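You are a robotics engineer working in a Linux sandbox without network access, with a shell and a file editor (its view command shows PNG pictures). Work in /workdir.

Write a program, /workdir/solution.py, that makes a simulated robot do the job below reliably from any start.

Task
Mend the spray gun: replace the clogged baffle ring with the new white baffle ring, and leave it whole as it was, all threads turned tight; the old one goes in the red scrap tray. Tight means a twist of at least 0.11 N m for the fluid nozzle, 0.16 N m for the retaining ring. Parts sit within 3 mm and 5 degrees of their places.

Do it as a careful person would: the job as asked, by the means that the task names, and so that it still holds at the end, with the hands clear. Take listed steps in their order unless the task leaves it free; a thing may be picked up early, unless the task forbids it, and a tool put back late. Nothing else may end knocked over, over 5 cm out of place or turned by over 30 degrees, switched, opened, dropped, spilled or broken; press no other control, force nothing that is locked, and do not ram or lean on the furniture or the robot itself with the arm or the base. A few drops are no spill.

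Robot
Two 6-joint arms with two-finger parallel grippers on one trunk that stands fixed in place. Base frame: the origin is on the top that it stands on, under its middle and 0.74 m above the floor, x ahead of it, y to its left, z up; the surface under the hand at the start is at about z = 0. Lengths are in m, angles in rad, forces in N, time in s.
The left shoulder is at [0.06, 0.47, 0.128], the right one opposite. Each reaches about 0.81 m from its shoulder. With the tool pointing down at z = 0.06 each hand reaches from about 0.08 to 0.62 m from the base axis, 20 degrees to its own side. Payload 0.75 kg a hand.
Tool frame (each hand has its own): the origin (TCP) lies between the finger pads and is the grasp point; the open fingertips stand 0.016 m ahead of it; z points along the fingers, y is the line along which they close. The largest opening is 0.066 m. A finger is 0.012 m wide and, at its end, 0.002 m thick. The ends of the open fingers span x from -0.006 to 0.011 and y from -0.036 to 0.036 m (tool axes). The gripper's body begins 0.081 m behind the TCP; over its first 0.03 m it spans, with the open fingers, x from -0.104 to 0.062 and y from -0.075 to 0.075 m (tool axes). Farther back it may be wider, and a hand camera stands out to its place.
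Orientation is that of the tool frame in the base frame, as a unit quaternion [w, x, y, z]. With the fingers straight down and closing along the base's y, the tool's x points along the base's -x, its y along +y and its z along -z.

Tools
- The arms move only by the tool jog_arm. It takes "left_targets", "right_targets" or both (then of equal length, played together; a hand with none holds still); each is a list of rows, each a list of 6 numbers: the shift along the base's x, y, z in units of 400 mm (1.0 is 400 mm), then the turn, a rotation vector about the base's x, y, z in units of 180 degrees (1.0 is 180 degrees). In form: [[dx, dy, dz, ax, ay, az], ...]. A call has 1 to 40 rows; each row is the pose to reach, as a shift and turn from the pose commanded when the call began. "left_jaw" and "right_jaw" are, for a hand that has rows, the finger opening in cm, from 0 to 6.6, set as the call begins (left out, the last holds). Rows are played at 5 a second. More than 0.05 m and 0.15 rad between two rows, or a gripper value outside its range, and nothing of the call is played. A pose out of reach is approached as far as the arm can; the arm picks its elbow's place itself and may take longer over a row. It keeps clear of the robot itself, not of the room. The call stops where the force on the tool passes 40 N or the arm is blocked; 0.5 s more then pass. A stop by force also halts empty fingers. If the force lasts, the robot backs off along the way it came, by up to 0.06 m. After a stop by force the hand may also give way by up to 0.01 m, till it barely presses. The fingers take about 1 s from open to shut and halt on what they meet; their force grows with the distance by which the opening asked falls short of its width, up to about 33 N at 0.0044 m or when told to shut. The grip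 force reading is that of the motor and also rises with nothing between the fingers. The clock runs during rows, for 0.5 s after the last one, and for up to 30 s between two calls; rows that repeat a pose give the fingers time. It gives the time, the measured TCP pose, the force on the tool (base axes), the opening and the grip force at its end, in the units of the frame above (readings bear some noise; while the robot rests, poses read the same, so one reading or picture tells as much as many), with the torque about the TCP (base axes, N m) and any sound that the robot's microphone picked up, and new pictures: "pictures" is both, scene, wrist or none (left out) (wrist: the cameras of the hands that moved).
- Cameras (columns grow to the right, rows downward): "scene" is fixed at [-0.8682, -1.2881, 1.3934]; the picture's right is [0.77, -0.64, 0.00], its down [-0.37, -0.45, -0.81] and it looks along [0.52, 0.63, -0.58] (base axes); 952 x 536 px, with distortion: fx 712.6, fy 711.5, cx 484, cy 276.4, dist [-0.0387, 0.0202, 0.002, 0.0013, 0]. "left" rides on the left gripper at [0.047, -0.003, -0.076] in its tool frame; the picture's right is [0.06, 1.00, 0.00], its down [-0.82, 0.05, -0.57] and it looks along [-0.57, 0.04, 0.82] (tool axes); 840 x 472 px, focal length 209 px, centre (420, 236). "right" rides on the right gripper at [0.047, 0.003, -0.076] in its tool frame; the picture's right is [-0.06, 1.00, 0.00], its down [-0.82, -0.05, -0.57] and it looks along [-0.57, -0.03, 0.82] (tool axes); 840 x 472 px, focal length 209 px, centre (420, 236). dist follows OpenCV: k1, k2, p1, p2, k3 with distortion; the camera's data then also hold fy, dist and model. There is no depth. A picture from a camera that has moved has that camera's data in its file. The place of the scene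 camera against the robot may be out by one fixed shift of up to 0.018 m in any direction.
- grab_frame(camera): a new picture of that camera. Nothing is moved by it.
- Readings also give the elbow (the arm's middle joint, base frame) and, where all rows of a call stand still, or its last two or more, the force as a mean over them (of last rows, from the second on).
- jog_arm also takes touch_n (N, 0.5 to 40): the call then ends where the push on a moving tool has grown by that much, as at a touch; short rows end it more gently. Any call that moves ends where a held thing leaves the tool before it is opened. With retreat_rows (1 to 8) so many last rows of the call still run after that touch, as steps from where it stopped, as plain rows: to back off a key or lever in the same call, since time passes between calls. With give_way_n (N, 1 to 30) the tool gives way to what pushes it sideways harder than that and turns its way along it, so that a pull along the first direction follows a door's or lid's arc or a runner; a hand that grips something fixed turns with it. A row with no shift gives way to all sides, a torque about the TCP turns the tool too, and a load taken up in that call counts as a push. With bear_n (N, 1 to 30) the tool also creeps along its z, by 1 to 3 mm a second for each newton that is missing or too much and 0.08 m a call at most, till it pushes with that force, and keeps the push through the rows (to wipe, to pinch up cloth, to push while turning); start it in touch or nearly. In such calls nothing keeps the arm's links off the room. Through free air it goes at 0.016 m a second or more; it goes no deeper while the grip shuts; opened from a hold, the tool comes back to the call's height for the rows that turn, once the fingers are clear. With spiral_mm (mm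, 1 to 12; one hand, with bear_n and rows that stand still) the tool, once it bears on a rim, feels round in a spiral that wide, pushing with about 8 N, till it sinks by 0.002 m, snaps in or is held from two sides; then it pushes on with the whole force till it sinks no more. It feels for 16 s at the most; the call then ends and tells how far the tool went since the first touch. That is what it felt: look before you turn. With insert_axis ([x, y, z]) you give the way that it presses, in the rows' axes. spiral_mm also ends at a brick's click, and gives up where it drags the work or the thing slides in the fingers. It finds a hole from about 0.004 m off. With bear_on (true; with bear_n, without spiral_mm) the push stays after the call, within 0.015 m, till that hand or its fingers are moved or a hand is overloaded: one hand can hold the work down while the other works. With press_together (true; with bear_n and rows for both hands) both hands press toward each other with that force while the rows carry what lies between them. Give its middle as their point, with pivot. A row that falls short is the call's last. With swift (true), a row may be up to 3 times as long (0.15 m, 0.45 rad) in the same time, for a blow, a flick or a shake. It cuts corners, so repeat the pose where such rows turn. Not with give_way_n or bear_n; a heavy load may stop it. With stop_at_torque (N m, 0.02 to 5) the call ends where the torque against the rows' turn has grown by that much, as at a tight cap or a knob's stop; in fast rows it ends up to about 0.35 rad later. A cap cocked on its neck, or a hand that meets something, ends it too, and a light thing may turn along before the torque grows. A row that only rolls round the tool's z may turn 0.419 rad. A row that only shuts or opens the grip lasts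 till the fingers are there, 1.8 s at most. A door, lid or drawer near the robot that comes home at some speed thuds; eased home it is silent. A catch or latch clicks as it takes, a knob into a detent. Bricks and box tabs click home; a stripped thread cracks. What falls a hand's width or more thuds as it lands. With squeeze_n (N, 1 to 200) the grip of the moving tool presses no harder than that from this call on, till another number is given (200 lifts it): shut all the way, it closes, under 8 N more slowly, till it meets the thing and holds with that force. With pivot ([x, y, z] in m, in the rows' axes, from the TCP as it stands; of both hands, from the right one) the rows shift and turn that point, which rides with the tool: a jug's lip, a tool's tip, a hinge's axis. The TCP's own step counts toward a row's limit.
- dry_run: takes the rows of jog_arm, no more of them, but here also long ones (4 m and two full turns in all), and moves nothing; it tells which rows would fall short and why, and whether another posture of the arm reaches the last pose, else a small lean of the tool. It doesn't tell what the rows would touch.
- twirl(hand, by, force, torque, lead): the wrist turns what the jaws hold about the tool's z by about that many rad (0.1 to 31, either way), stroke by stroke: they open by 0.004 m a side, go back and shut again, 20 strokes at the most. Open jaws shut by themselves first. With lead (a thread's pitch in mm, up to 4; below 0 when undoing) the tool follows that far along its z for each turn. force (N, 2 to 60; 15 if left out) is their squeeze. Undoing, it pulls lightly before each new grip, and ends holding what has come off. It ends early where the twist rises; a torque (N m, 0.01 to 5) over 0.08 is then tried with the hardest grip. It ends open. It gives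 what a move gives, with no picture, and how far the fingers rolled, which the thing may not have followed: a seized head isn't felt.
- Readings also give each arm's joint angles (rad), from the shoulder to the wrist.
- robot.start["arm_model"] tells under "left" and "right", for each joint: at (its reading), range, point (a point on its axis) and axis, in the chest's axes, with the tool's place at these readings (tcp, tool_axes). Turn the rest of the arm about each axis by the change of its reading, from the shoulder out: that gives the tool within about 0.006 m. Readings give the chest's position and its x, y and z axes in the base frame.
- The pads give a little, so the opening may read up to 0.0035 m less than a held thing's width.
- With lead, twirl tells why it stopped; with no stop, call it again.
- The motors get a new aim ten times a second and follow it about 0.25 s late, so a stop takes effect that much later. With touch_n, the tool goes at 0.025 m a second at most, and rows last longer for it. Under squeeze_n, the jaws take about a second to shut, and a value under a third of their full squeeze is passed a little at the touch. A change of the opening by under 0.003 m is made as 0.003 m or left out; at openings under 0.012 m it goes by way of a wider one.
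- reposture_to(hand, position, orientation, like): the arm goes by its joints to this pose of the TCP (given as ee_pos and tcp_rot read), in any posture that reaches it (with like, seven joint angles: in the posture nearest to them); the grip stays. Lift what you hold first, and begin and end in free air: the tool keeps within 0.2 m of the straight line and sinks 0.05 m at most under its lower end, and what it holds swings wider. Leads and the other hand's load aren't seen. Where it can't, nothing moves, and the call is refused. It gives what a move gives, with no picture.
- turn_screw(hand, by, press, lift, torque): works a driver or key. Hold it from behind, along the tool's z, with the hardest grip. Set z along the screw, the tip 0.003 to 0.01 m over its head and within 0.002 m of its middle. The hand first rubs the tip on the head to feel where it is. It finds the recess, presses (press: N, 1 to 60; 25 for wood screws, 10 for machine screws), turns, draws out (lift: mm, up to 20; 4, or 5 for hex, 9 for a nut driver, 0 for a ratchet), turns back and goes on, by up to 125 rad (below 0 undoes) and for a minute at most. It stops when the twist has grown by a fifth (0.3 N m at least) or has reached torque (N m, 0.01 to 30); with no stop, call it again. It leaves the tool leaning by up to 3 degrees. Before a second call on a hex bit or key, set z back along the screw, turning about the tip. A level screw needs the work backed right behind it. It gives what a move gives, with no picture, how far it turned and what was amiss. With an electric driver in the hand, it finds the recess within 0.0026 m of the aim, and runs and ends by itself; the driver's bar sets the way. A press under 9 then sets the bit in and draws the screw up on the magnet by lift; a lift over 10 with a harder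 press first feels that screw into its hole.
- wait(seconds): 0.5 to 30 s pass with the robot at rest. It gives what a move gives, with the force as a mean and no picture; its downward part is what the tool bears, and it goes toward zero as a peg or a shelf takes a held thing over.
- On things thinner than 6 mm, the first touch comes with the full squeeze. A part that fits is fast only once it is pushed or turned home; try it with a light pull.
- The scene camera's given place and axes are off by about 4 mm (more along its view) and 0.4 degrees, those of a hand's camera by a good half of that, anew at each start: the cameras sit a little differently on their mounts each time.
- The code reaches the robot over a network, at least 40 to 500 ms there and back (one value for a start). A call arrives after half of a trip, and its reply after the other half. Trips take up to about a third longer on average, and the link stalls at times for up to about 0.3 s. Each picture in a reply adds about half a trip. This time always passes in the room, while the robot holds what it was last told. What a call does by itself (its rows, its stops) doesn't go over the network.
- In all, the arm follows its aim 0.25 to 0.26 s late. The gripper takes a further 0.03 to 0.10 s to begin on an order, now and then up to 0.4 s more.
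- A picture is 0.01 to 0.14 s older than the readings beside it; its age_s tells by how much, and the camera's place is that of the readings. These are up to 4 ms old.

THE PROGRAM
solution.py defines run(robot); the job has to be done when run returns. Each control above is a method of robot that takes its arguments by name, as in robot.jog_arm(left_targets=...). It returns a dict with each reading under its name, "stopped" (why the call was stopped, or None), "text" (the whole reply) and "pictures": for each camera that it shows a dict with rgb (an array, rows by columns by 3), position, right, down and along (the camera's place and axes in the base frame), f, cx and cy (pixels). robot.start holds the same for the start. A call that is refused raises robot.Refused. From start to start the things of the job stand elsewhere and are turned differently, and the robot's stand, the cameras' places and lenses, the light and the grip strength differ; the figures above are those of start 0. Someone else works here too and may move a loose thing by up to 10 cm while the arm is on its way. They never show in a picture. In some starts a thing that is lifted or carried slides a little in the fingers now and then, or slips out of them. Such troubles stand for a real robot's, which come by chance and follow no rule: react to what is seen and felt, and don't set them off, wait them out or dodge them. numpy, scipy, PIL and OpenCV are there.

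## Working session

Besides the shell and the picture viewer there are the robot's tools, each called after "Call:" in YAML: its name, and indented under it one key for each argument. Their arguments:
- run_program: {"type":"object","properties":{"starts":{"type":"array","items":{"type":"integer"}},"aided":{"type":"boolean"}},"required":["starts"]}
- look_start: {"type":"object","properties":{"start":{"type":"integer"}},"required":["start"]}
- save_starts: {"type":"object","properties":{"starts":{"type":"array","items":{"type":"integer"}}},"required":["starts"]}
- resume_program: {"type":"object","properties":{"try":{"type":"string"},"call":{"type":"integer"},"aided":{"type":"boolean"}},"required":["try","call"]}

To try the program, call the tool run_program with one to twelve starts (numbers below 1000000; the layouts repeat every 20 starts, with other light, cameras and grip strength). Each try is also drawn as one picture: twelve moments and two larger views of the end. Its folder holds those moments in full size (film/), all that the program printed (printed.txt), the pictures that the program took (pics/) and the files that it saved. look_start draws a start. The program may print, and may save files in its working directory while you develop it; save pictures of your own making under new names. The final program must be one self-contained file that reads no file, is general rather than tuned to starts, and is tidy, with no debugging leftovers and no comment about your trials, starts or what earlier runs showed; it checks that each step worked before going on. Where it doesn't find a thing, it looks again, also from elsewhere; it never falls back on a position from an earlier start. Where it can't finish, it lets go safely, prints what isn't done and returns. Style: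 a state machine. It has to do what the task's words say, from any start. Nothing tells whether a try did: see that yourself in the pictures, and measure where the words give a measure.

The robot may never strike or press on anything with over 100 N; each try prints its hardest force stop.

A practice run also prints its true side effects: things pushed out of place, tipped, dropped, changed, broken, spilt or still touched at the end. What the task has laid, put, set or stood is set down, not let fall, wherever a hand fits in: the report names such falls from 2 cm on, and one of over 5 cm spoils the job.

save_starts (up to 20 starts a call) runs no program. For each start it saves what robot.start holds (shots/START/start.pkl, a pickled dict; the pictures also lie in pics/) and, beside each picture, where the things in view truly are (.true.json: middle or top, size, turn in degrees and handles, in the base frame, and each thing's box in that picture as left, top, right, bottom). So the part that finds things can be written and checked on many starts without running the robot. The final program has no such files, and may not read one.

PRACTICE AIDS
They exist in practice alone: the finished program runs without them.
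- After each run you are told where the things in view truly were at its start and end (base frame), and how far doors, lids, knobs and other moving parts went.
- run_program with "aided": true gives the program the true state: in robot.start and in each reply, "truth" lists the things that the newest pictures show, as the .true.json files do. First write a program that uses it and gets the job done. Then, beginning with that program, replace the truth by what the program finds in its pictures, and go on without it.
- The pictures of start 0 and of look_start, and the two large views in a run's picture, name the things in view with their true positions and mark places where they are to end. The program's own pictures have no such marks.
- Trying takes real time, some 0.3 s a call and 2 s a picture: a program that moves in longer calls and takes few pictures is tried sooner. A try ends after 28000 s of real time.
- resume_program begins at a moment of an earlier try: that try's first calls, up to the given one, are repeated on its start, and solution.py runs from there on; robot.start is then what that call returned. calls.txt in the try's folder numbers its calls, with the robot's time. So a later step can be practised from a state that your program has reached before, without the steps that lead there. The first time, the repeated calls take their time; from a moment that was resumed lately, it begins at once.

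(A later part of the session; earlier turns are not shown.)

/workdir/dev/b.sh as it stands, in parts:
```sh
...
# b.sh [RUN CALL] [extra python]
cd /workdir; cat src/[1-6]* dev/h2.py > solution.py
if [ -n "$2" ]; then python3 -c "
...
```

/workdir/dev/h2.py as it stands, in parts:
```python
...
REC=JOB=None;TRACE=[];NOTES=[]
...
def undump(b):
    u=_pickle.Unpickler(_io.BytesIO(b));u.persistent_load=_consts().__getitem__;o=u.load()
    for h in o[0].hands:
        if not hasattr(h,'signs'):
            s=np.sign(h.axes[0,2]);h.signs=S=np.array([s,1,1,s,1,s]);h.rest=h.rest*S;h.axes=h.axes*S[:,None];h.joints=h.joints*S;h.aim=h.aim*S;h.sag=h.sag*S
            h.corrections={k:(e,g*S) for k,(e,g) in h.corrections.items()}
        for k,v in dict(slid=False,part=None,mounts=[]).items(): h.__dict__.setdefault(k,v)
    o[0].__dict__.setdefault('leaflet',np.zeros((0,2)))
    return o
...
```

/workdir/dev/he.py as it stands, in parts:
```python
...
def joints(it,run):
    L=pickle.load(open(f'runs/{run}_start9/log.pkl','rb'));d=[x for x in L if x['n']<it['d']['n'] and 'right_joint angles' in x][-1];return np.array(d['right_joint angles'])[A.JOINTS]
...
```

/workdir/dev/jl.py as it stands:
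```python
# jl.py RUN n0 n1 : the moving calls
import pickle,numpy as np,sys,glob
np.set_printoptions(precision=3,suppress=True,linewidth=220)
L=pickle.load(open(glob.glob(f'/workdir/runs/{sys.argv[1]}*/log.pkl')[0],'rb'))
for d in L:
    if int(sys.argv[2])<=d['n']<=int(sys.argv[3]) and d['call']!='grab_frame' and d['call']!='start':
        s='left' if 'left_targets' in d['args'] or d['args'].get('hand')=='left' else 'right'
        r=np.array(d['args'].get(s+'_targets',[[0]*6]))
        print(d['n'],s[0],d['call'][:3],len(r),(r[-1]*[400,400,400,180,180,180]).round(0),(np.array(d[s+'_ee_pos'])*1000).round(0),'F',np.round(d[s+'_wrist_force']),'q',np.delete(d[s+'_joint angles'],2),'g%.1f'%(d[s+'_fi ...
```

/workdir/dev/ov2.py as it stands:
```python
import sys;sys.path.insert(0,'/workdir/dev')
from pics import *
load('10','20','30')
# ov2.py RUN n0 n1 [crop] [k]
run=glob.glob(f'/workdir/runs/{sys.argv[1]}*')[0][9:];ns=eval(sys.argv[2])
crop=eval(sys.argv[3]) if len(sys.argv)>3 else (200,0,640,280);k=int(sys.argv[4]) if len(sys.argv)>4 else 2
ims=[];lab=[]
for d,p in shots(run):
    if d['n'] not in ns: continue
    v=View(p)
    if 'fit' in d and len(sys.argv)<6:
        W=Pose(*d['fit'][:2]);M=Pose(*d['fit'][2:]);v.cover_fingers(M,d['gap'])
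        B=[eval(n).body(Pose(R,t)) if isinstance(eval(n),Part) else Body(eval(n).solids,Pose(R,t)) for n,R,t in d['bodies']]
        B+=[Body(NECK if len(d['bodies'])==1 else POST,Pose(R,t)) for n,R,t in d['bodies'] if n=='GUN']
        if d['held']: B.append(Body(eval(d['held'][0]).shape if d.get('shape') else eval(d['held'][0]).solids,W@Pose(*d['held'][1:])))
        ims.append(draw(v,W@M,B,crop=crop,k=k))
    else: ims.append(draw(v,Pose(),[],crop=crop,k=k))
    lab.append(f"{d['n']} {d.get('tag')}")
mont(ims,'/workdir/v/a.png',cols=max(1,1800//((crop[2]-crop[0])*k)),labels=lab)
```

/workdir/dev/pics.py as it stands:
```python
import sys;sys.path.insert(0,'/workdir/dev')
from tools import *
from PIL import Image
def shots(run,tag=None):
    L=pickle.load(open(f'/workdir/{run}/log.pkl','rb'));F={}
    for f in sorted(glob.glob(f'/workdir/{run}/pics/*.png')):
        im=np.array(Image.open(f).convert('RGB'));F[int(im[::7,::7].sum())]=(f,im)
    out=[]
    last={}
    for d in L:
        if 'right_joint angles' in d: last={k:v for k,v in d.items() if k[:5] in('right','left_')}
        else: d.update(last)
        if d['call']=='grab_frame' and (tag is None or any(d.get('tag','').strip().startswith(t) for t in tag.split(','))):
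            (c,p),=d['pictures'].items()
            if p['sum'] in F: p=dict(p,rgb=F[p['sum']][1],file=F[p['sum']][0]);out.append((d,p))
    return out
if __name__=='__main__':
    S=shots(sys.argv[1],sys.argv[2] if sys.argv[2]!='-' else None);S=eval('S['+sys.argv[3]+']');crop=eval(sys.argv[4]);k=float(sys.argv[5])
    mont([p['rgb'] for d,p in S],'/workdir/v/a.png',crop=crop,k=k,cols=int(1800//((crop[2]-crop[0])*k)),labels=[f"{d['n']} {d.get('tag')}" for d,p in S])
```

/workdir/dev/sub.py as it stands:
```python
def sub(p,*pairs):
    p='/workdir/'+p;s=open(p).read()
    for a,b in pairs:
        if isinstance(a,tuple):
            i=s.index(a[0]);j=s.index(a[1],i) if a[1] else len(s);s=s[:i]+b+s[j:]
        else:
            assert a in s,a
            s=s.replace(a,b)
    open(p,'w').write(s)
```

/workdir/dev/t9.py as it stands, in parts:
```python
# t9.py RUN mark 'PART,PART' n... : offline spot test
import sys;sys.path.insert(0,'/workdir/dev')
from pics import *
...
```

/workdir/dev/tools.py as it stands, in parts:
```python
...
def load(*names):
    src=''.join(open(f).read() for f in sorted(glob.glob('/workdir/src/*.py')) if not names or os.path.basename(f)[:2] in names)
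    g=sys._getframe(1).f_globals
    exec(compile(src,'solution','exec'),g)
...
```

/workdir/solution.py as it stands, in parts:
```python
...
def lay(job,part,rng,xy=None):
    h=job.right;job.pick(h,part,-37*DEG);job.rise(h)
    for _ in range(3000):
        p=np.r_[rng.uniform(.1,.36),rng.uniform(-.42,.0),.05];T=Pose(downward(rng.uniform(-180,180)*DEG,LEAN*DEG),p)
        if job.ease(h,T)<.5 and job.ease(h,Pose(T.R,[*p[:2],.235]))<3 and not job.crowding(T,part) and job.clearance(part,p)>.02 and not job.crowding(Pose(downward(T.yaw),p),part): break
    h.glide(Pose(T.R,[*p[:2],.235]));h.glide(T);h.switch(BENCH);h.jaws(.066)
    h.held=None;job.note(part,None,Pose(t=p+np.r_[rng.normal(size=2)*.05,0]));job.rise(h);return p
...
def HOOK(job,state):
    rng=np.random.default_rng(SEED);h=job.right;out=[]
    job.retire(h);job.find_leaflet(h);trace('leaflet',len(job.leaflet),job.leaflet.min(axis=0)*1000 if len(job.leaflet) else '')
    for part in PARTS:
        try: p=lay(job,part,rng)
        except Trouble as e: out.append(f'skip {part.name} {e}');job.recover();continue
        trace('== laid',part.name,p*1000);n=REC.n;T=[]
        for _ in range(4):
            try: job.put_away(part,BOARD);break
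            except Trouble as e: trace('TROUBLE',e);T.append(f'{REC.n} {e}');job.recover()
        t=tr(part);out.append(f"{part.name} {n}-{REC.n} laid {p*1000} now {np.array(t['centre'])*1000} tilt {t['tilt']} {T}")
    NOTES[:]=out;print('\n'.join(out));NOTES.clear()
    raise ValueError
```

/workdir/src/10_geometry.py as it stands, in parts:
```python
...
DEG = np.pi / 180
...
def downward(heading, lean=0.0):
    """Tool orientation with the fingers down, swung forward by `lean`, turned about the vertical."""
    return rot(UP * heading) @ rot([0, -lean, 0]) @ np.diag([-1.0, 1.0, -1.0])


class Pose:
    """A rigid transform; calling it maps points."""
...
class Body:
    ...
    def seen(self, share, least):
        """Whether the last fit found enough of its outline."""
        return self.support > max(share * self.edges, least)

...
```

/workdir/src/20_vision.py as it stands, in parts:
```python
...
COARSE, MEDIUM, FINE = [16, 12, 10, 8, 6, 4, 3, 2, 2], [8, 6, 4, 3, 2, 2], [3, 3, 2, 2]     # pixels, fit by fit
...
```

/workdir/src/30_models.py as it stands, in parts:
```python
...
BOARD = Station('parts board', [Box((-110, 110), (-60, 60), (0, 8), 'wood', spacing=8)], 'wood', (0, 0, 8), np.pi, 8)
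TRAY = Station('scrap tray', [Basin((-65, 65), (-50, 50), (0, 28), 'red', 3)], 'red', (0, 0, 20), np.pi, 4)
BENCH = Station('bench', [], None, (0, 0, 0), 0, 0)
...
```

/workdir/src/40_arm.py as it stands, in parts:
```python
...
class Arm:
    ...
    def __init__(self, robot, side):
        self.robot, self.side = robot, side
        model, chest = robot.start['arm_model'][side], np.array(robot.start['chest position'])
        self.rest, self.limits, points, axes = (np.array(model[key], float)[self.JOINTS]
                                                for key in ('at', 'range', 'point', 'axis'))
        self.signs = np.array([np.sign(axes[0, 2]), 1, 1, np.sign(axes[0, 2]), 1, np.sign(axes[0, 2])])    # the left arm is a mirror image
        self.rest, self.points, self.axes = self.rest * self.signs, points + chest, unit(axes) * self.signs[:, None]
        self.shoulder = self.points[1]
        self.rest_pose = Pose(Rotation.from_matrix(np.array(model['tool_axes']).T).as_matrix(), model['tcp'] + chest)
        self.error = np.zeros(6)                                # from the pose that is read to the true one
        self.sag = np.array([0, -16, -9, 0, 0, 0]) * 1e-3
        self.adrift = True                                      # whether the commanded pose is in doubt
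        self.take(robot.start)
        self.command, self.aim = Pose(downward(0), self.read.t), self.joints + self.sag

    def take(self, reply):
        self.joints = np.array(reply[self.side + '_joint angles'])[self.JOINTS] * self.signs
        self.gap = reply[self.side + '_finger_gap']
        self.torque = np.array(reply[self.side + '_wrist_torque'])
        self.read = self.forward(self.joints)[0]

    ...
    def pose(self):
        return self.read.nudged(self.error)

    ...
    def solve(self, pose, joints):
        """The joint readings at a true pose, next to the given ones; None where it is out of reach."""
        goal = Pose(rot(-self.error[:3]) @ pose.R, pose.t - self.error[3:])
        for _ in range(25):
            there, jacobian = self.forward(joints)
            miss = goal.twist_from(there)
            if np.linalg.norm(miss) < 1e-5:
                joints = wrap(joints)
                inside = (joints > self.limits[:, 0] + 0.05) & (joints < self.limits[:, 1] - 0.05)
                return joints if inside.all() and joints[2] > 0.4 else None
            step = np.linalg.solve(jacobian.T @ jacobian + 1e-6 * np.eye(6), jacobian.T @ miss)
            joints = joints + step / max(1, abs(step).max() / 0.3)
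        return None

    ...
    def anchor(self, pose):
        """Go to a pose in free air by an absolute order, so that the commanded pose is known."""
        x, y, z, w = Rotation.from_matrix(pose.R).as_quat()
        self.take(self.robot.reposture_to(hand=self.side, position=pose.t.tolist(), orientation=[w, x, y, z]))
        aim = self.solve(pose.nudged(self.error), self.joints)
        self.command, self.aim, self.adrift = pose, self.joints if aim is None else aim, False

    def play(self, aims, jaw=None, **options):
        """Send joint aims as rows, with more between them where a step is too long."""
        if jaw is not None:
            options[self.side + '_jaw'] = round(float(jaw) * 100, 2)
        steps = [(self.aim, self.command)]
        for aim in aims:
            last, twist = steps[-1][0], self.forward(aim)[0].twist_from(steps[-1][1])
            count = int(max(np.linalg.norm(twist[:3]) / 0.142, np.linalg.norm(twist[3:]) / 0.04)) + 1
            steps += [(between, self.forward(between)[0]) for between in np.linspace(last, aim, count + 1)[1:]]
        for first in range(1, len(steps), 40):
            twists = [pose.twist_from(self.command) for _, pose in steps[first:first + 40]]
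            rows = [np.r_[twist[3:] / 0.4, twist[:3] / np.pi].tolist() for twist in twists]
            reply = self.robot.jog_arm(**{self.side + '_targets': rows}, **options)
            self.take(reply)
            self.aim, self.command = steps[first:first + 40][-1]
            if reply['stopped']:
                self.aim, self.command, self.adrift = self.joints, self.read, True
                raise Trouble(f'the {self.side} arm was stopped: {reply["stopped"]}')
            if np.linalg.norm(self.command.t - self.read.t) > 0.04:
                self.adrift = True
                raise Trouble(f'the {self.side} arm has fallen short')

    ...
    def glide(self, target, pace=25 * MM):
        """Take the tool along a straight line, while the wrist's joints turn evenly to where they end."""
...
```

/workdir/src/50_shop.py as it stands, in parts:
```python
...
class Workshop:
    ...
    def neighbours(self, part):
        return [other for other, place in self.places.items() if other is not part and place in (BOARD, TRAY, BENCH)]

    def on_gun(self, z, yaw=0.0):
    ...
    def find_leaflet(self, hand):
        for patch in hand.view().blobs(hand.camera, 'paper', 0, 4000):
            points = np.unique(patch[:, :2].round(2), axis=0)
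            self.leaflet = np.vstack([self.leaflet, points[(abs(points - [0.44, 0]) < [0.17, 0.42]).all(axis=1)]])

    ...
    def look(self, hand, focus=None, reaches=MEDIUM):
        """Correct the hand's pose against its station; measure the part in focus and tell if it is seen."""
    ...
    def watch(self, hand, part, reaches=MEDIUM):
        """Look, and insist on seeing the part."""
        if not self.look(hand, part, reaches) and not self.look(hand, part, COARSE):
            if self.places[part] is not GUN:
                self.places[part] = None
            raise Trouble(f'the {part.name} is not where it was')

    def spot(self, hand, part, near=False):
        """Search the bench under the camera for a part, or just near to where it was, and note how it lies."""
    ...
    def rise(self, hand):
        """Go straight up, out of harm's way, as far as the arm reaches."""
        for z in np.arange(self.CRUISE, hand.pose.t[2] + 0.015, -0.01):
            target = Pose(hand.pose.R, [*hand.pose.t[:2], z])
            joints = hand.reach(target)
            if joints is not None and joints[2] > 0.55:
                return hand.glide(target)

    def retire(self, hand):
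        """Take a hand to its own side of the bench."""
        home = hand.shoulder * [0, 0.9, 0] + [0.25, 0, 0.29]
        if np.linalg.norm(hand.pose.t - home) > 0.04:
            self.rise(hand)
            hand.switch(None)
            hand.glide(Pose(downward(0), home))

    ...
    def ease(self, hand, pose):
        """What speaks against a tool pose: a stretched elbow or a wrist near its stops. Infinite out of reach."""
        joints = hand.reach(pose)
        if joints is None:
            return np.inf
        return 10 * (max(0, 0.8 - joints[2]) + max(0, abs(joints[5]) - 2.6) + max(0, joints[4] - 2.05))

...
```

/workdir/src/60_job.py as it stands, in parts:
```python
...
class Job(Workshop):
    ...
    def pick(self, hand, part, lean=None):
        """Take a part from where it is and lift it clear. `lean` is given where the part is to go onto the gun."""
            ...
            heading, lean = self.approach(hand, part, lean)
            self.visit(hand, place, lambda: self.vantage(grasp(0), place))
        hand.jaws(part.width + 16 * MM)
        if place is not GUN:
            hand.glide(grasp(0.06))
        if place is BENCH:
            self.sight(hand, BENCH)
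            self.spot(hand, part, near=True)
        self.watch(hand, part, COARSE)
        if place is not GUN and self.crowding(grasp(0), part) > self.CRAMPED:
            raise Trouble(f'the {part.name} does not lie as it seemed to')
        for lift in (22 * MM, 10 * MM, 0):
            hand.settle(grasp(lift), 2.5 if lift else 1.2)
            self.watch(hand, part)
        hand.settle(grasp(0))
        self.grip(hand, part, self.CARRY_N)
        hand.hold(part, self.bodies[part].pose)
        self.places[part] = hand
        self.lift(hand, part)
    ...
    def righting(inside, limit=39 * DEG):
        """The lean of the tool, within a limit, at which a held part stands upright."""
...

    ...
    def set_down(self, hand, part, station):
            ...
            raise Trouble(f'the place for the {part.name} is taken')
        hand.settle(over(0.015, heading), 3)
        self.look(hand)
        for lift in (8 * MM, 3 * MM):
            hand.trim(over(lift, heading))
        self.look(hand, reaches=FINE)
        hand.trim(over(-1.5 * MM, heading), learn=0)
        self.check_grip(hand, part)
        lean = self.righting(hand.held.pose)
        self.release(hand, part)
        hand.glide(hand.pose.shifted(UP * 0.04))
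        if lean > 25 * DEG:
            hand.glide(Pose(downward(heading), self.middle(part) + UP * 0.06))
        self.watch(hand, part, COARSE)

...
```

Call:
resume_program:
  try: "031_start5"
  call: 257
  aided: true

```text
start 5: the program ran to its end; ended at 624 s after 53 calls; force stops 0; side effects: none; picture: runs/034_start5/film.png
truly, at the start (base frame, m): spray gun vice middle [0.175, 0.022, 0.083], turned -115.0 degrees; white baffle ring middle [0.316, -0.168, 0.019], turned -87.0 degrees; brass air cap middle [0.158, -0.031, 0.173], turned -115.0 degrees; retaining ring middle [0.158, -0.031, 0.149], turned -115.0 degrees; red scrap tray inside top [0.27, 0.254, 0.004], turned -110.0 degrees; gun parts board middle [0.301, -0.244, 0.011], turned -87.0 degrees; red scrap tray middle [0.27, 0.254, 0.014], turned -110.0 degrees; spray gun leaflet middle [0.584, 0.062, 0.133], turned -92.0 degrees
truly, at the end (base frame, m): spray gun vice middle [0.175, 0.022, 0.083], turned -115.0 degrees; white baffle ring middle [0.317, -0.168, 0.019], turned -87.0 degrees; brass air cap middle [0.219, -0.368, 0.015], turned 77.0 degrees; fluid nozzle middle [0.299, -0.224, 0.022], turned -168.0 degrees; retaining ring middle [0.306, -0.326, 0.02], turned -170.0 degrees; clogged baffle ring middle [0.158, -0.031, 0.15], turned -115.0 degrees; red scrap tray inside top [0.27, 0.254, 0.004], turned -110.0 degrees; gun parts board middle [0.301, -0.244, 0.011], turned -87.0 degrees; red scrap tray middle [0.27, 0.254, 0.014], turned -110.0 degrees
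truly, parts that move: first print browser page turns from -55 (shut) to 55 (open) degrees: -44 at the start, -44 to -44 on the way, -44 at the end; second print browser page turns from -55 (shut) to 55 (open) degrees: -36 at the start, -36 to -36 on the way, -36 at the end
 288 r spot air cap True [ 222.5 -367.7   15.1] t96 a163 true [ 219. -368.] z-9 y77 t97 rel[ 177.5 -380.9  101.5] h-0 CAP35/60
 293 r spot air cap True [ 222.3 -366.4   15.1] t96 a166 true [ 219. -368.] z-9 y77 t97 rel[ 222.1 -371.    98.4] h90 CAP20/66
 299 r spot air cap True [ 219.3 -367.4   15.1] t96 a163 true [ 219. -368.] z-9 y77 t97 rel[ 215.2 -368.1   82.9] h-13 CAP16/55
 310 TROUBLE scrap the old baffle : the right arm has fallen short
END scrap the old baffle 310 cpu 9
```

```bash
cd /workdir; tail -22 runs/034_start5/trace.txt | cut -c1-200; python3 dev/jl.py 034_start5 295 310 | cut -c1-220
```

```text
 257 == scrap the old baffle
 260 leaflet 0 
 262 r sight parts board True [ 300.7 -242.2] -87 err[-0.4  0.5 -0.   0.   0.   0.6] rel[ 25.1   0.8 200.6] h90 
 265 r look16 True rel[24.3  0.5 94.2] h90 BOA51/51 CAP82/96 | cap[34.7  0.2  7.8] y76.5 true [ 303. -279.] z8 y169 t0
 267 r look8 True rel[26.4  0.3 54.9] h90 BOA46/46 CAP74/92 | cap[34.7  0.1  7.7] y76.5 true [ 303. -279.] z8 y169 t0
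 269 r look8 True rel[25.7  0.6 42.2] h90 BOA39/39 CAP80/92 | cap[34.6  0.1  7.7] y75.7 true [ 303. -279.] z8 y169 t0
 275 r look8 True rel[25.5  0.5 32.8] h90 BOA30/30 CAP84/97 | cap[34.6  0.1  7.8] y75.3 true [ 303. -279.] z8 y169 t0
 276 grip air cap 26.8
 283 == laid air cap [ 217.9 -363.7   50. ]
 287 r sight parts board True [ 304.3 -243.9] -87 err[-0.5  0.7 -0.   0.   0.   2.2] rel[ 177.5 -380.9  101.5] h-0 
 288 r spot air cap True [ 222.5 -367.7   15.1] t96 a163 true [ 219. -368.] z-9 y77 t97 rel[ 177.5 -380.9  101.5] h-0 CAP35/60
 292 r sight parts board True [ 305.9 -243.2] -87 err[-0.6  0.1 -0.   0.   0.   1.6] rel[ 222.1 -371.    98.4] h90 
 293 r spot air cap True [ 222.3 -366.4   15.1] t96 a166 true [ 219. -368.] z-9 y77 t97 rel[ 222.1 -371.    98.4] h90 CAP20/66
 295 r sight parts board True [ 300.4 -239.5] -87 err[-0.8  0.1 -0.   0.   0.   1.6] rel[ 215.7 -364.7  237.3] h-13 
 298 r sight parts board True [ 298.8 -242.2] -86 err[-1.  -0.5 -0.   0.   0.   1. ] rel[ 215.2 -368.1   82.9] h-13 
 299 r spot air cap True [ 219.3 -367.4   15.1] t96 a163 true [ 219. -368.] z-9 y77 t97 rel[ 215.2 -368.1   82.9] h-13 CAP16/55
 300 r look16 True rel[ 214.6 -368.3   84. ] h-13 CAP49/67 | cap[ 235.  -371.    16.8] y-16.1 true [ 219. -368.] z-9 y77 t97
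 308 r look8 True rel[ 215.6 -371.3   70.2] h-16 CAP50/65 | cap[ 235.4 -370.8   16.8] y-17.1 true [ 219. -368.] z-9 y77 t97
 309 TROUBLE the right arm has fallen short
 310 TROUBLE scrap the old baffle : the right arm has fallen short
296 r jog 6 [0. 0. 0. 0. 0. 0.] [ 215. -364.  235.] F [ 2. -1. -3.] q [ 1.452 -0.761  2.37  -0.789  1.607  1.681] g43.2 
297 r jog 10 [  -1.   -0. -152.    0.    1.   -0.] [ 215. -368.   82.] F [ 0.  0. -2.] q [ 1.438 -0.504  2.787 -0.881  1.143  2.176] g43.2 
301 r jog 6 [ -2.   1. -39.  -1.   1.  -3.] [ 214. -368.   72.] F [-2.  0.  5.] q [ 1.445 -0.459  2.805 -0.897  1.112  2.234] g43.2 
302 r jog 14 [-0. -3. -2. -1.  1. -2.] [ 213. -371.   72.] F [-0. -0.  5.] q [ 1.442 -0.452  2.798 -0.878  1.126  2.231] g43.2 
303 r jog 14 [ 0. -1. -1. -0.  0. -1.] [ 214. -373.   71.] F [-1. -0.  4.] q [ 1.429 -0.445  2.796 -0.876  1.124  2.218] g43.2 
304 r jog 14 [ 0.  0. -0. -0. -0. -0.] [ 214. -372.   71.] F [-1. -0.  4.] q [ 1.426 -0.438  2.794 -0.88   1.124  2.218] g43.2 
305 r jog 14 [ 0.  0. -0. -0. -0. -0.] [ 215. -372.   70.] F [1. 1. 3.] q [ 1.422 -0.426  2.789 -0.88   1.121  2.225] g43.2 
306 r jog 13 [ 0.  0. -0. -0. -0. -0.] [ 216. -372.   69.] F [-2.  6. -2.] q [ 1.422 -0.41   2.787 -0.887  1.122  2.238] g43.2 
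307 r jog 13 [ 0.  1. -0. -0. -0.  0.] [ 216. -371.   68.] F [ 1. -1.  0.] q [ 1.422 -0.403  2.786 -0.887  1.122  2.241] g43.2 
309 r jog 6 [  0.   2. -13.   1.   0.   2.] [ 218. -374.   71.] F [-0.  1.  5.] q [ 1.424 -0.449  2.81  -0.909  1.117  2.204] g43.2 
310 r jog 1 [0. 0. 0. 0. 0. 0.] [ 218. -374.   71.] F [-1.  2.  3.] q [ 1.424 -0.449  2.81  -0.909  1.115  2.204] g43.2 
```

```bash
cd /workdir; python3 - <<'EOF'
import pickle,glob,numpy as np
for r in sorted(glob.glob('runs/03[01]*')):
    L=pickle.load(open(r+'/log.pkl','rb'));q=np.array([d['right_joint angles'] for d in L if 'right_joint angles' in d]);l=np.array([d['left_joint angles'] for d in L if 'left_joint angles' in d])
    print(r[5:],q[:,3].max(),q[:,1].min(),q[:,5].min(),q[:,5].max(),abs(q[:,4]).max(),'|',l[:,3].max(),l[:,5].min())
print(L[0]['arm_model']['right']['range'])
EOF
```

```text
030_start0 2.601 -0.864 0.829 1.878 0.054 | 1.84 1.817
030_start1 2.529 -0.469 0.792 2.037 0.042 | 1.845 1.812
030_start15 1.885 -0.511 1.23 1.902 0.093 | 1.84 1.401
030_start2 2.543 -0.565 0.766 1.85 0.094 | 1.843 1.227
030_start3 2.513 -0.471 0.691 1.901 0.257 | 1.847 1.812
030_start4 2.313 -0.527 0.836 1.995 0.065 | 2.32 0.96
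030_start6 1.841 -0.52 1.253 2.026 0.033 | 1.845 1.508
030_start7 2.594 -0.55 0.735 1.854 0.061 | 1.847 1.808
031_start1 2.512 -0.541 0.796 2.037 0.063 | 2.457 0.857
031_start10 2.618 -0.585 0.805 1.824 0.058 | 1.963 0.929
031_start11 2.309 -0.515 0.885 1.962 0.089 | 2.464 0.546
031_start15 1.871 -0.51 1.241 2.182 0.213 | 1.841 1.421
031_start3 2.48 -0.541 0.695 1.901 0.284 | 2.464 0.822
031_start5 2.267 -0.534 0.862 1.908 0.054 | 2.18 0.923
031_start6 2.34 -0.517 0.719 2.026 0.188 | 1.85 1.532
031_start8 2.498 -0.543 0.792 1.864 0.115 | 2.149 1.112
[[-3.05433, 3.05433], [-1.81514, 1.22173], [0.0, 0.0], [0.03491, 3.10669], [-3.05433, 3.05433], [-1.8326, 2.19911], [-3.05433, 3.05433]]
```

```bash
cd /workdir; cat > /tmp/e4.py <<'EOF'
import sys;sys.path.insert(0,'/workdir/dev')
from sub import sub
sub('src/40_arm.py',("return joints if inside.all() and joints[2] > 0.4 else None","return joints if inside.all() and 0.4 < joints[2] < 2.76 else None"),
("""        self.joints = np.array(reply[self.side + '_joint angles'])[self.JOINTS] * self.signs
""","""        self.posture = list(reply[self.side + '_joint angles'])
        self.joints = np.array(self.posture)[self.JOINTS] * self.signs
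"""),
("""        self.take(self.robot.reposture_to(hand=self.side, position=pose.t.tolist(), orientation=[w, x, y, z]))
""","""        self.take(self.robot.reposture_to(hand=self.side, position=pose.t.tolist(), orientation=[w, x, y, z], like=self.posture))
"""),
("""                self.adrift = True
                raise""","""                self.aim, self.command, self.adrift = self.joints, self.read, True
                self.anchor(self.read)
                raise"""))
sub('src/50_shop.py',("a stretched elbow or a wrist near its stops","an elbow or a wrist near its stops"),
("max(0, 0.8 - joints[2]) +","max(0, abs(joints[2] - 1.7) - 0.9) +"))
sub('dev/lay.hook',("job.retire(h);job.find_leaflet(h)","job.rise(h);h.glide(Pose(downward(0),[.28,-.12,.3]));job.find_leaflet(h)"))
sub('dev/h2.py',("        for k,v in dict(slid=False","        h.take(REC.start) if hasattr(REC,'start') and 'right_joint angles' in REC.start else 0\n        for k,v in dict(slid=False"))
EOF
python3 /tmp/e4.py; dev/b.sh 031_start5 257 "SEED=1;LEAN=50;PARTS=(CAP,NOZZLE,RING,NEW_BAFFLE)$(echo; cat dev/lay.hook)"
```

```text
(no output)
```

Call:
resume_program:
  try: "031_start5"
  call: 257
  aided: true

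```text
start 5: the program ran to its end; ended at 756 s after 132 calls; force stops 0; side effects: none; picture: runs/035_start5/film.png
truly, at the start (base frame, m): spray gun vice middle [0.175, 0.022, 0.083], turned -115.0 degrees; white baffle ring middle [0.316, -0.168, 0.019], turned -87.0 degrees; brass air cap middle [0.158, -0.031, 0.173], turned -115.0 degrees; retaining ring middle [0.158, -0.031, 0.149], turned -115.0 degrees; red scrap tray inside top [0.27, 0.254, 0.004], turned -110.0 degrees; gun parts board middle [0.301, -0.244, 0.011], turned -87.0 degrees; red scrap tray middle [0.27, 0.254, 0.014], turned -110.0 degrees; spray gun leaflet middle [0.584, 0.062, 0.133], turned -92.0 degrees
truly, at the end (base frame, m): spray gun vice middle [0.175, 0.022, 0.083], turned -115.0 degrees; white baffle ring middle [0.317, -0.168, 0.019], turned -87.0 degrees; brass air cap middle [0.303, -0.274, 0.027], turned 175.0 degrees; fluid nozzle middle [0.3, -0.224, 0.022], turned -168.0 degrees; retaining ring middle [0.306, -0.326, 0.02], turned -170.0 degrees; clogged baffle ring middle [0.158, -0.031, 0.15], turned -115.0 degrees; red scrap tray inside top [0.27, 0.254, 0.004], turned -110.0 degrees; gun parts board middle [0.301, -0.244, 0.011], turned -87.0 degrees; red scrap tray middle [0.27, 0.254, 0.014], turned -110.0 degrees; spray gun leaflet middle [0.584, 0.062, 0.133], turned -92.0 degrees
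 289 r spot air cap True [353.5 -99.9  15.1] t96 a-152 true [ 352. -103.] z-9 y116 t97 rel[ 328.  -103.8   98. ] h0 CAP20/66
 294 r spot air cap True [353.3 -98.9  15.1] t96 a-151 true [ 352. -103.] z-9 y116 t97 rel[352.6 -99.7  97.2] h91 CAP26/64
 300 r spot air cap True [349.  -98.1  15.1] t96 a-150 true [ 352. -103.] z-9 y116 t97 rel[ 349.2 -101.    85.3] h28 CAP11/62
 333 r spot air cap False [346.6 -98.8 121.7] t100 a-153 true [258. -89.] z-9 y177 t97 rel[360.8 -94.7  97.3] h0 CAP3/9
 373 r look16 False rel[24.5 -0.5 92.7] h105 BOA41/42 NOZ17/60 | held[28.4  0.2 70.7] tl[10.6  2.6] in[-10.9  -0.   19.5] 30/41 y12.2 true [ 305. -277.] z64 y175 t15 | nozzle[-19.8  -0.2   8. ] true [
 374 r spot fluid nozzle False [ 300.8 -222.5   16. ] t0 a0 true [ 299. -224.] z8 y-168 t0 rel[24.5 -0.5 92.7] h105 NOZ13/14 | held[28.4  0.2 70.7] tl[10.6  2.5] in[-10.9  -0.   19.6] 30/41 y12.2 true
 389  ~~~~~~~~~^^^^^^^^^^^^^^^
  File "solution.py", line 1011, in find
    if not any(self.sight(hand, station) for _ in itertools.chain([None], self.lookouts(hand))):
           ~~~^^^^^^^^^^^^^^^^^
END scrap the old baffle 389 cpu 28
```

```bash
cd /workdir; cat runs/035_start5/trace.txt | cut -c1-230 | awk 'NR>8' | head -60; grep -n -B2 -A3 Error runs/035_start5/trace.txt | tail
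```

```text
 284 == laid air cap [ 350.  -115.6   50. ]
 288 r sight parts board True [ 298.3 -243.2] -87 err[-0.7  0.3 -0.   0.   0.   0.9] rel[ 328.  -103.8   98. ] h0 
 289 r spot air cap True [353.5 -99.9  15.1] t96 a-152 true [ 352. -103.] z-9 y116 t97 rel[ 328.  -103.8   98. ] h0 CAP20/66
 293 r sight parts board True [ 298.3 -241.1] -87 err[-0.3  0.3  0.   0.   0.   1. ] rel[352.6 -99.7  97.2] h91 
 294 r spot air cap True [353.3 -98.9  15.1] t96 a-151 true [ 352. -103.] z-9 y116 t97 rel[352.6 -99.7  97.2] h91 CAP26/64
 296 r sight parts board False [ 298.3 -241.1] -87 err[-0.3  0.3  0.   0.   0.   1. ] rel[ 347.6 -103.   236.2] h29 
 299 r sight parts board False [ 298.3 -241.1] -87 err[-0.3  0.3  0.   0.   0.   1. ] rel[ 349.2 -101.    85.3] h28 
 300 r spot air cap True [349.  -98.1  15.1] t96 a-150 true [ 352. -103.] z-9 y116 t97 rel[ 349.2 -101.    85.3] h28 CAP11/62
 301 r look16 True rel[346.4 -99.9  85.8] h28 CAP45/68 | cap[363.  -90.2  16.8] y29.7 true [ 352. -103.] z-9 y116 t97
 303 r look8 True rel[ 343.4 -101.2   45.4] h30 CAP41/65 | cap[362.8 -90.7  16.8] y28.6 true [ 352. -103.] z-9 y116 t97
 305 r look8 True rel[ 344.2 -101.2   35. ] h29 CAP40/64 | cap[362.2 -90.7  16.8] y28.7 true [ 352. -103.] z-9 y116 t97
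 312 r look8 True rel[ 344.1 -100.8   24.7] h29 CAP41/63 | cap[362.1 -91.5  16.8] y29.0 true [ 352. -103.] z-9 y116 t97
 319 grip air cap 26.8
 322 TROUBLE the right arm was stopped: stopped in row 6 (right hand): the held thing left the tool; the commanded pose is now the measured one
 332 r sight parts board True [ 300.  -242.1] -88 err[-0.2 -0.3  0.   0.   0.   3.2] rel[360.8 -94.7  97.3] h0 
 333 r spot air cap False [346.6 -98.8 121.7] t100 a-153 true [258. -89.] z-9 y177 t97 rel[360.8 -94.7  97.3] h0 CAP3/9
 337 r sight spray gun True [159.1 -25.6] -116 err[-1.1 -0.4  0.   0.   0.   0.6] rel[261.2 -92.5  96.5] h-0 
 338 r spot air cap True [258.9 -84.9  15.1] t96 a-97 true [258. -89.] z-9 y177 t97 rel[261.2 -92.5  96.5] h-0 CAP35/64
 342 r sight spray gun True [157.2 -25.8] -116 err[-0.7 -0.3  0.   0.   0.   0.9] rel[258.3 -85.1 100.4] h90 
 343 r spot air cap True [257.6 -85.6  15.1] t96 a-97 true [258. -89.] z-9 y177 t97 rel[258.3 -85.1 100.4] h90 CAP19/65
 345 r sight spray gun True [158.6 -25.9] -116 err[-0.4 -0.5 -0.   0.   0.   2.1] rel[256.2 -91.5 238.7] h83 
 348 r sight spray gun True [159.9 -26.8] -116 err[ 0.7 -0.7 -0.   0.   0.   0.3] rel[256.9 -91.1  83.5] h83 
 349 r spot air cap True [259.4 -86.6  15.1] t96 a-98 true [258. -89.] z-9 y177 t97 rel[256.9 -91.1  83.5] h83 CAP13/66
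 350 r look16 True rel[255.9 -92.5  83.7] h83 CAP45/67 | cap[261.5 -71.2  16.8] y82.7 true [258. -89.] z-9 y177 t97
 353 r look8 True rel[259.4 -93.1  48.7] h83 CAP34/65 | cap[260.6 -73.1  16.8] y83.1 true [258. -89.] z-9 y177 t97
 356 r look8 True rel[257.8 -94.4  35.4] h83 CAP41/64 | cap[260.1 -73.4  16.8] y83.2 true [258. -89.] z-9 y177 t97
 358 r look8 True rel[257.4 -94.4  24.1] h83 CAP38/62 | cap[259.2 -74.3  16.8] y82.9 true [258. -89.] z-9 y177 t97
 365 grip air cap 27.0
 370 r sight parts board True [ 301.8 -242.2] -87 err[-0.3  0.4 -0.   0.   0.   0.4] rel[ 27.1  -4.  199.4] h105  | held[ 16.5  -6.3 179.5] tl[42.7  9.7] in[-11.   -0.   19.8] 33/41 y13.1 true [ 301. -276.] z162 y-177 t54
 372 r look16  rel[24.3 -0.7 92.7] h105 BOA41/42 | held[28.1  0.  70.7] tl[10.5  2.4] in[-10.9  -0.1  19.5] 30/41 y12.1 true [ 304. -277.] z64 y175 t15
 373 r look16 False rel[24.5 -0.5 92.7] h105 BOA41/42 NOZ17/60 | held[28.4  0.2 70.7] tl[10.6  2.6] in[-10.9  -0.   19.5] 30/41 y12.2 true [ 305. -277.] z64 y175 t15 | nozzle[-19.8  -0.2   8. ] true [ 299. -224.] z8 y-168 t0
 374 r spot fluid nozzle False [ 300.8 -222.5   16. ] t0 a0 true [ 299. -224.] z8 y-168 t0 rel[24.5 -0.5 92.7] h105 NOZ13/14 | held[28.4  0.2 70.7] tl[10.6  2.5] in[-10.9  -0.   19.6] 30/41 y12.2 true [ 305. -277.] z64 y175 t15
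 375 r look16 True rel[23.8 -0.4 93.2] h105 BOA41/42 RIN72/72 | held[27.7  0.3 71.2] tl[10.4  2.6] in[-10.9  -0.   19.6] 29/41 y12.2 true [ 305. -277.] z65 y175 t15 | ring[82.2  0.2  7.3] true [ 306. -326.] z8 y-170 t0
 376 r look16 True rel[24.8 -0.4 93.1] h105 BOA41/42 NEW70/70 | held[28.6  0.3 71. ] tl[10.8  2.4] in[-10.9  -0.   19.6] 29/41 y12.1 true [ 305. -277.] z65 y175 t15 | ring[-75.4  20.   14.3] y-0.2 true [ 317. -168.] z14 y-87 t0
 379 r look8  rel[25.2 -1.4 46.5] h105 BOA35/35 | held[29.1 -0.4 24.2] tl[11.3  1.9] in[-10.8  -0.1  20. ] 30/40 y12.2 true [ 304. -277.] z18 y175 t16
 382 r look3  rel[25.3 -1.2 37.1] h105 BOA28/28 | held[29.2 -0.1 14.9] tl[11.1  1.4] in[-10.9  -0.2  19.7] 27/40 y11.3 true [ 304. -278.] z9 y175 t15
 386 r look16 True rel[24.3 -0.2 75.1] h105 BOA46/46 CAP43/97 | cap[29.9  0.4  8.2] y1.0 true [ 303. -274.] z8 y175 t0
 389  ~~~~~~~~~^^^^^^^^^^^^^^^
  File "solution.py", line 1011, in find
    if not any(self.sight(hand, station) for _ in itertools.chain([None], self.lookouts(hand))):
           ~~~^^^^^^^^^^^^^^^^^^^^^^^^^^^^^^^^^^^^^^^^^^^^^^^^^^^^^^^^^^^^^^^^^^^^^^^^^^^^^^^^^
  File "solution.py", line 1011, in <genexpr>
    if not any(self.sight(hand, station) for _ in itertools.chain([None], self.lookouts(hand))):
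               ~~~~~~~~~~^^^^^^^^^^^^^^^
  File "solution.py", line 1729, in _sight2
    ok=_sight(self,hand,station);b=self.bodies.get(station);Workshop.last=[]
  File "solution.py", line 985, in sight
    pose = hand.locate(hand.view(), station, known)
  File "solution.py", line 901, in locate
    for patch in view.blobs(self.camera, station.colour, station.mark[2], 150)[:4]:
                                         ^^^^^^^^^^^^^^
AttributeError: 'NoneType' object has no attribute 'colour'

58-    for patch in view.blobs(self.camera, station.colour, station.mark[2], 150)[:4]:
59-                                         ^^^^^^^^^^^^^^
60:AttributeError: 'NoneType' object has no attribute 'colour'
61-
```

```bash
cd /workdir; sed -i 's/Body(eval(d\[.held.\]\[0\]).shape if/Body(eval(d["held"][0]).shape if/' dev/ov2.py; python3 dev/ov2.py 035_start5 '[312,358,373,374,382,386]' '(270,60,570,280)' 2
```

```text
(no output)
```

View /workdir/v/a.png

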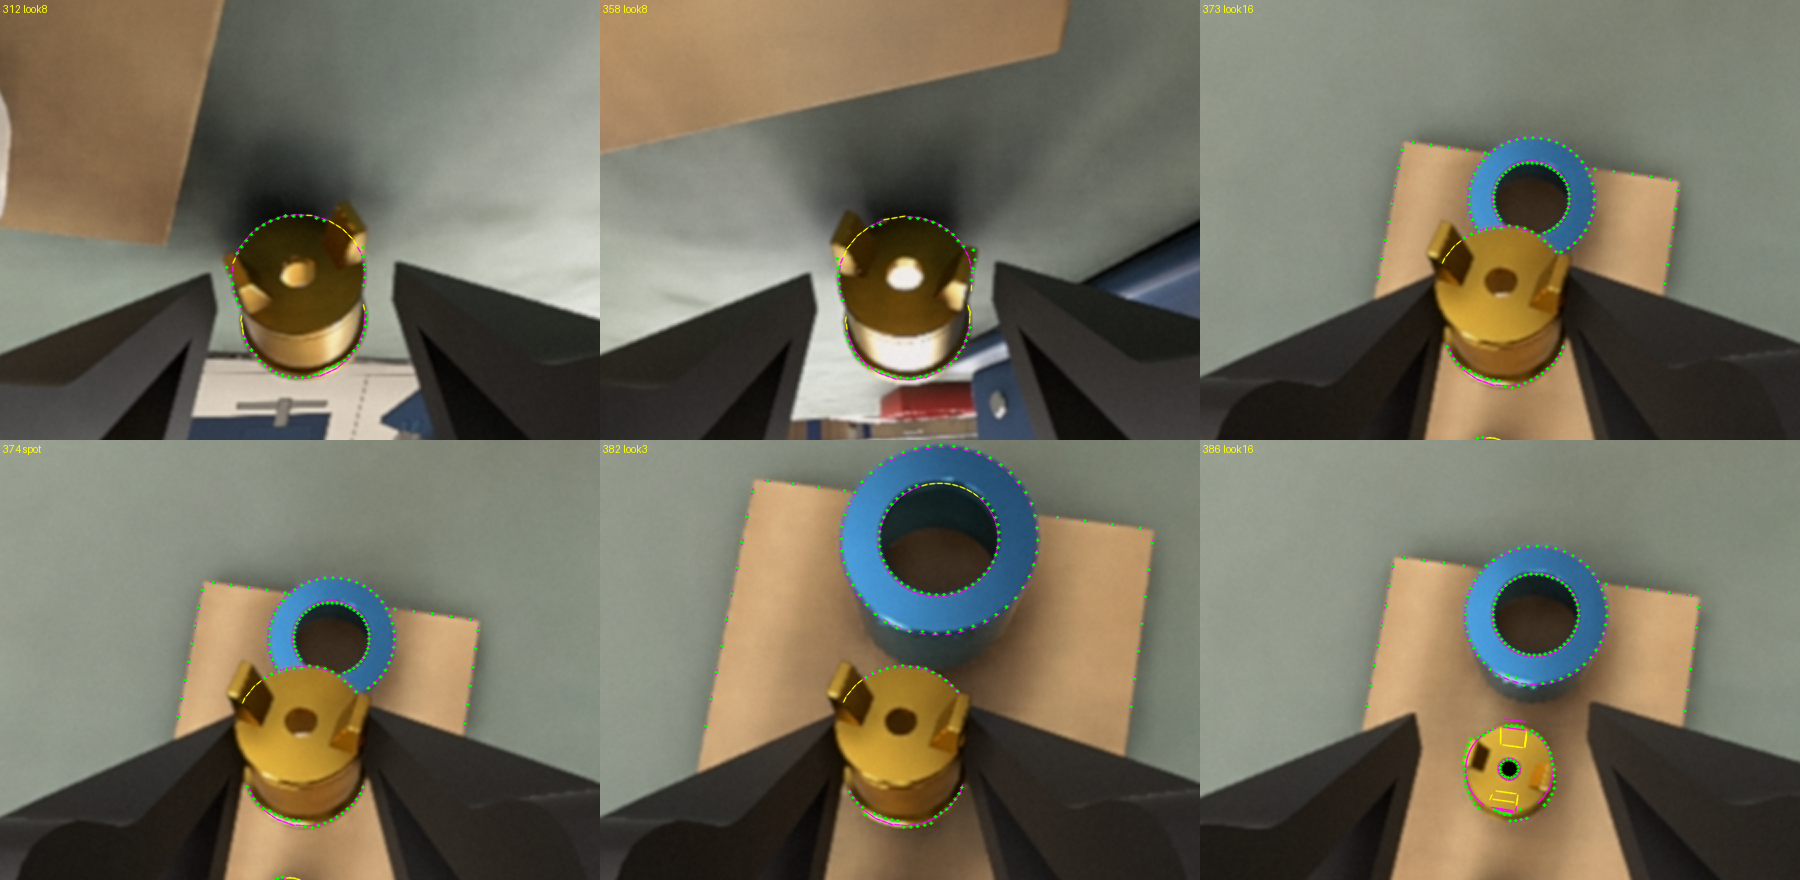

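```bash
cd /workdir; cat > /tmp/e5.py <<'EOF'
import sys;sys.path.insert(0,'/workdir/dev')
from sub import sub
sub('src/50_shop.py',("""        return [other for other, place in self.places.items() if other is not part and place in (BOARD, TRAY, BENCH)]
""","""        \"\"\"The other parts that lie about, or did when they were last seen.\"\"\"
        return [other for other in self.places if other is not part and self.bodies[other].pose.t[2] < 0.05]
"""))
sub('src/60_job.py',("""        lean = self.righting(hand.held.pose)
""","""        lean, askew = self.righting(hand.held.pose), hand.held.solids is not part.solids
"""),
("""        self.watch(hand, part, COARSE)

    def put_away""","""        if askew:
            self.look(hand, reaches=COARSE)
            self.spot(hand, part, near=True)
        self.watch(hand, part, COARSE)

    def put_away"""))
sub('dev/lay.hook',("h=job.right;job.pick(h,part,-37*DEG)","h=job.right;job.put_away(part,BOARD);job.pick(h,part,-37*DEG)"))
EOF
python3 /tmp/e5.py; dev/b.sh 031_start5 257 "SEED=2;LEAN=50;PARTS=(NOZZLE,RING,NEW_BAFFLE,CAP)$(echo; cat dev/lay.hook)"; python3 dev/ov2.py 035_start5 '[373]' '(320,230,520,380)' 3
```

```text
(no output)
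```

Call:
resume_program:
  try: "031_start5"
  call: 257
  aided: true

```text
start 5: the program ran to its end; ended at 749 s after 129 calls; force stops 0; side effects: none; picture: runs/036_start5/film.png
truly, at the start (base frame, m): spray gun vice middle [0.175, 0.022, 0.083], turned -115.0 degrees; white baffle ring middle [0.316, -0.168, 0.019], turned -87.0 degrees; brass air cap middle [0.158, -0.031, 0.173], turned -115.0 degrees; retaining ring middle [0.158, -0.031, 0.149], turned -115.0 degrees; red scrap tray inside top [0.27, 0.254, 0.004], turned -110.0 degrees; gun parts board middle [0.301, -0.244, 0.011], turned -87.0 degrees; red scrap tray middle [0.27, 0.254, 0.014], turned -110.0 degrees; spray gun leaflet middle [0.584, 0.062, 0.133], turned -92.0 degrees
truly, at the end (base frame, m): spray gun vice middle [0.175, 0.022, 0.083], turned -115.0 degrees; white baffle ring middle [0.265, -0.263, 0.013], turned 17.0 degrees; brass air cap middle [0.303, -0.279, 0.027], turned 169.0 degrees; fluid nozzle middle [0.299, -0.225, 0.022], turned -168.0 degrees; retaining ring middle [0.31, -0.327, 0.02], turned -178.0 degrees; clogged baffle ring middle [0.158, -0.031, 0.15], turned -115.0 degrees; red scrap tray inside top [0.27, 0.254, 0.004], turned -110.0 degrees; gun parts board middle [0.3, -0.245, 0.011], turned -86.0 degrees; red scrap tray middle [0.27, 0.254, 0.014], turned -110.0 degrees
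 265 r look16 False rel[-30.9   1.2  85.2] h75 BOA52/52 NOZ22/56 | nozzle[-19.8  -0.2   8. ] true [ 299. -224.] z8 y-168 t0
 266 r look16 False rel[-31.    1.2  85.2] h75 BOA52/52 NOZ22/57 | nozzle[-19.8  -0.2   8. ] true [ 299. -224.] z8 y-168 t0
 326 r spot white baffle ring True [ 137.6 -232.6   16.5] t90 a176 true [ 139. -236.] z-3 y-94 t90 rel[ 186.2 -229.6   98.2] h-0 NEW13/26
 331 r spot white baffle ring True [ 136.9 -232.    16.5] t90 a175 true [ 139. -236.] z-3 y-94 t90 rel[ 137.1 -233.6   99. ] h90 NEW0/38
 337 r spot white baffle ring True [ 135.1 -234.5   16.5] t90 a-4 true [ 139. -236.] z-3 y-94 t90 rel[ 130.2 -232.5   85. ] h-5 NEW2/46
 386 TROUBLE scrap the old baffle : the right arm was stopped: stopped in row 5 (right hand): the held thing left the tool; the commanded pose is now the measured one
END scrap the old baffle 386 cpu 18
```

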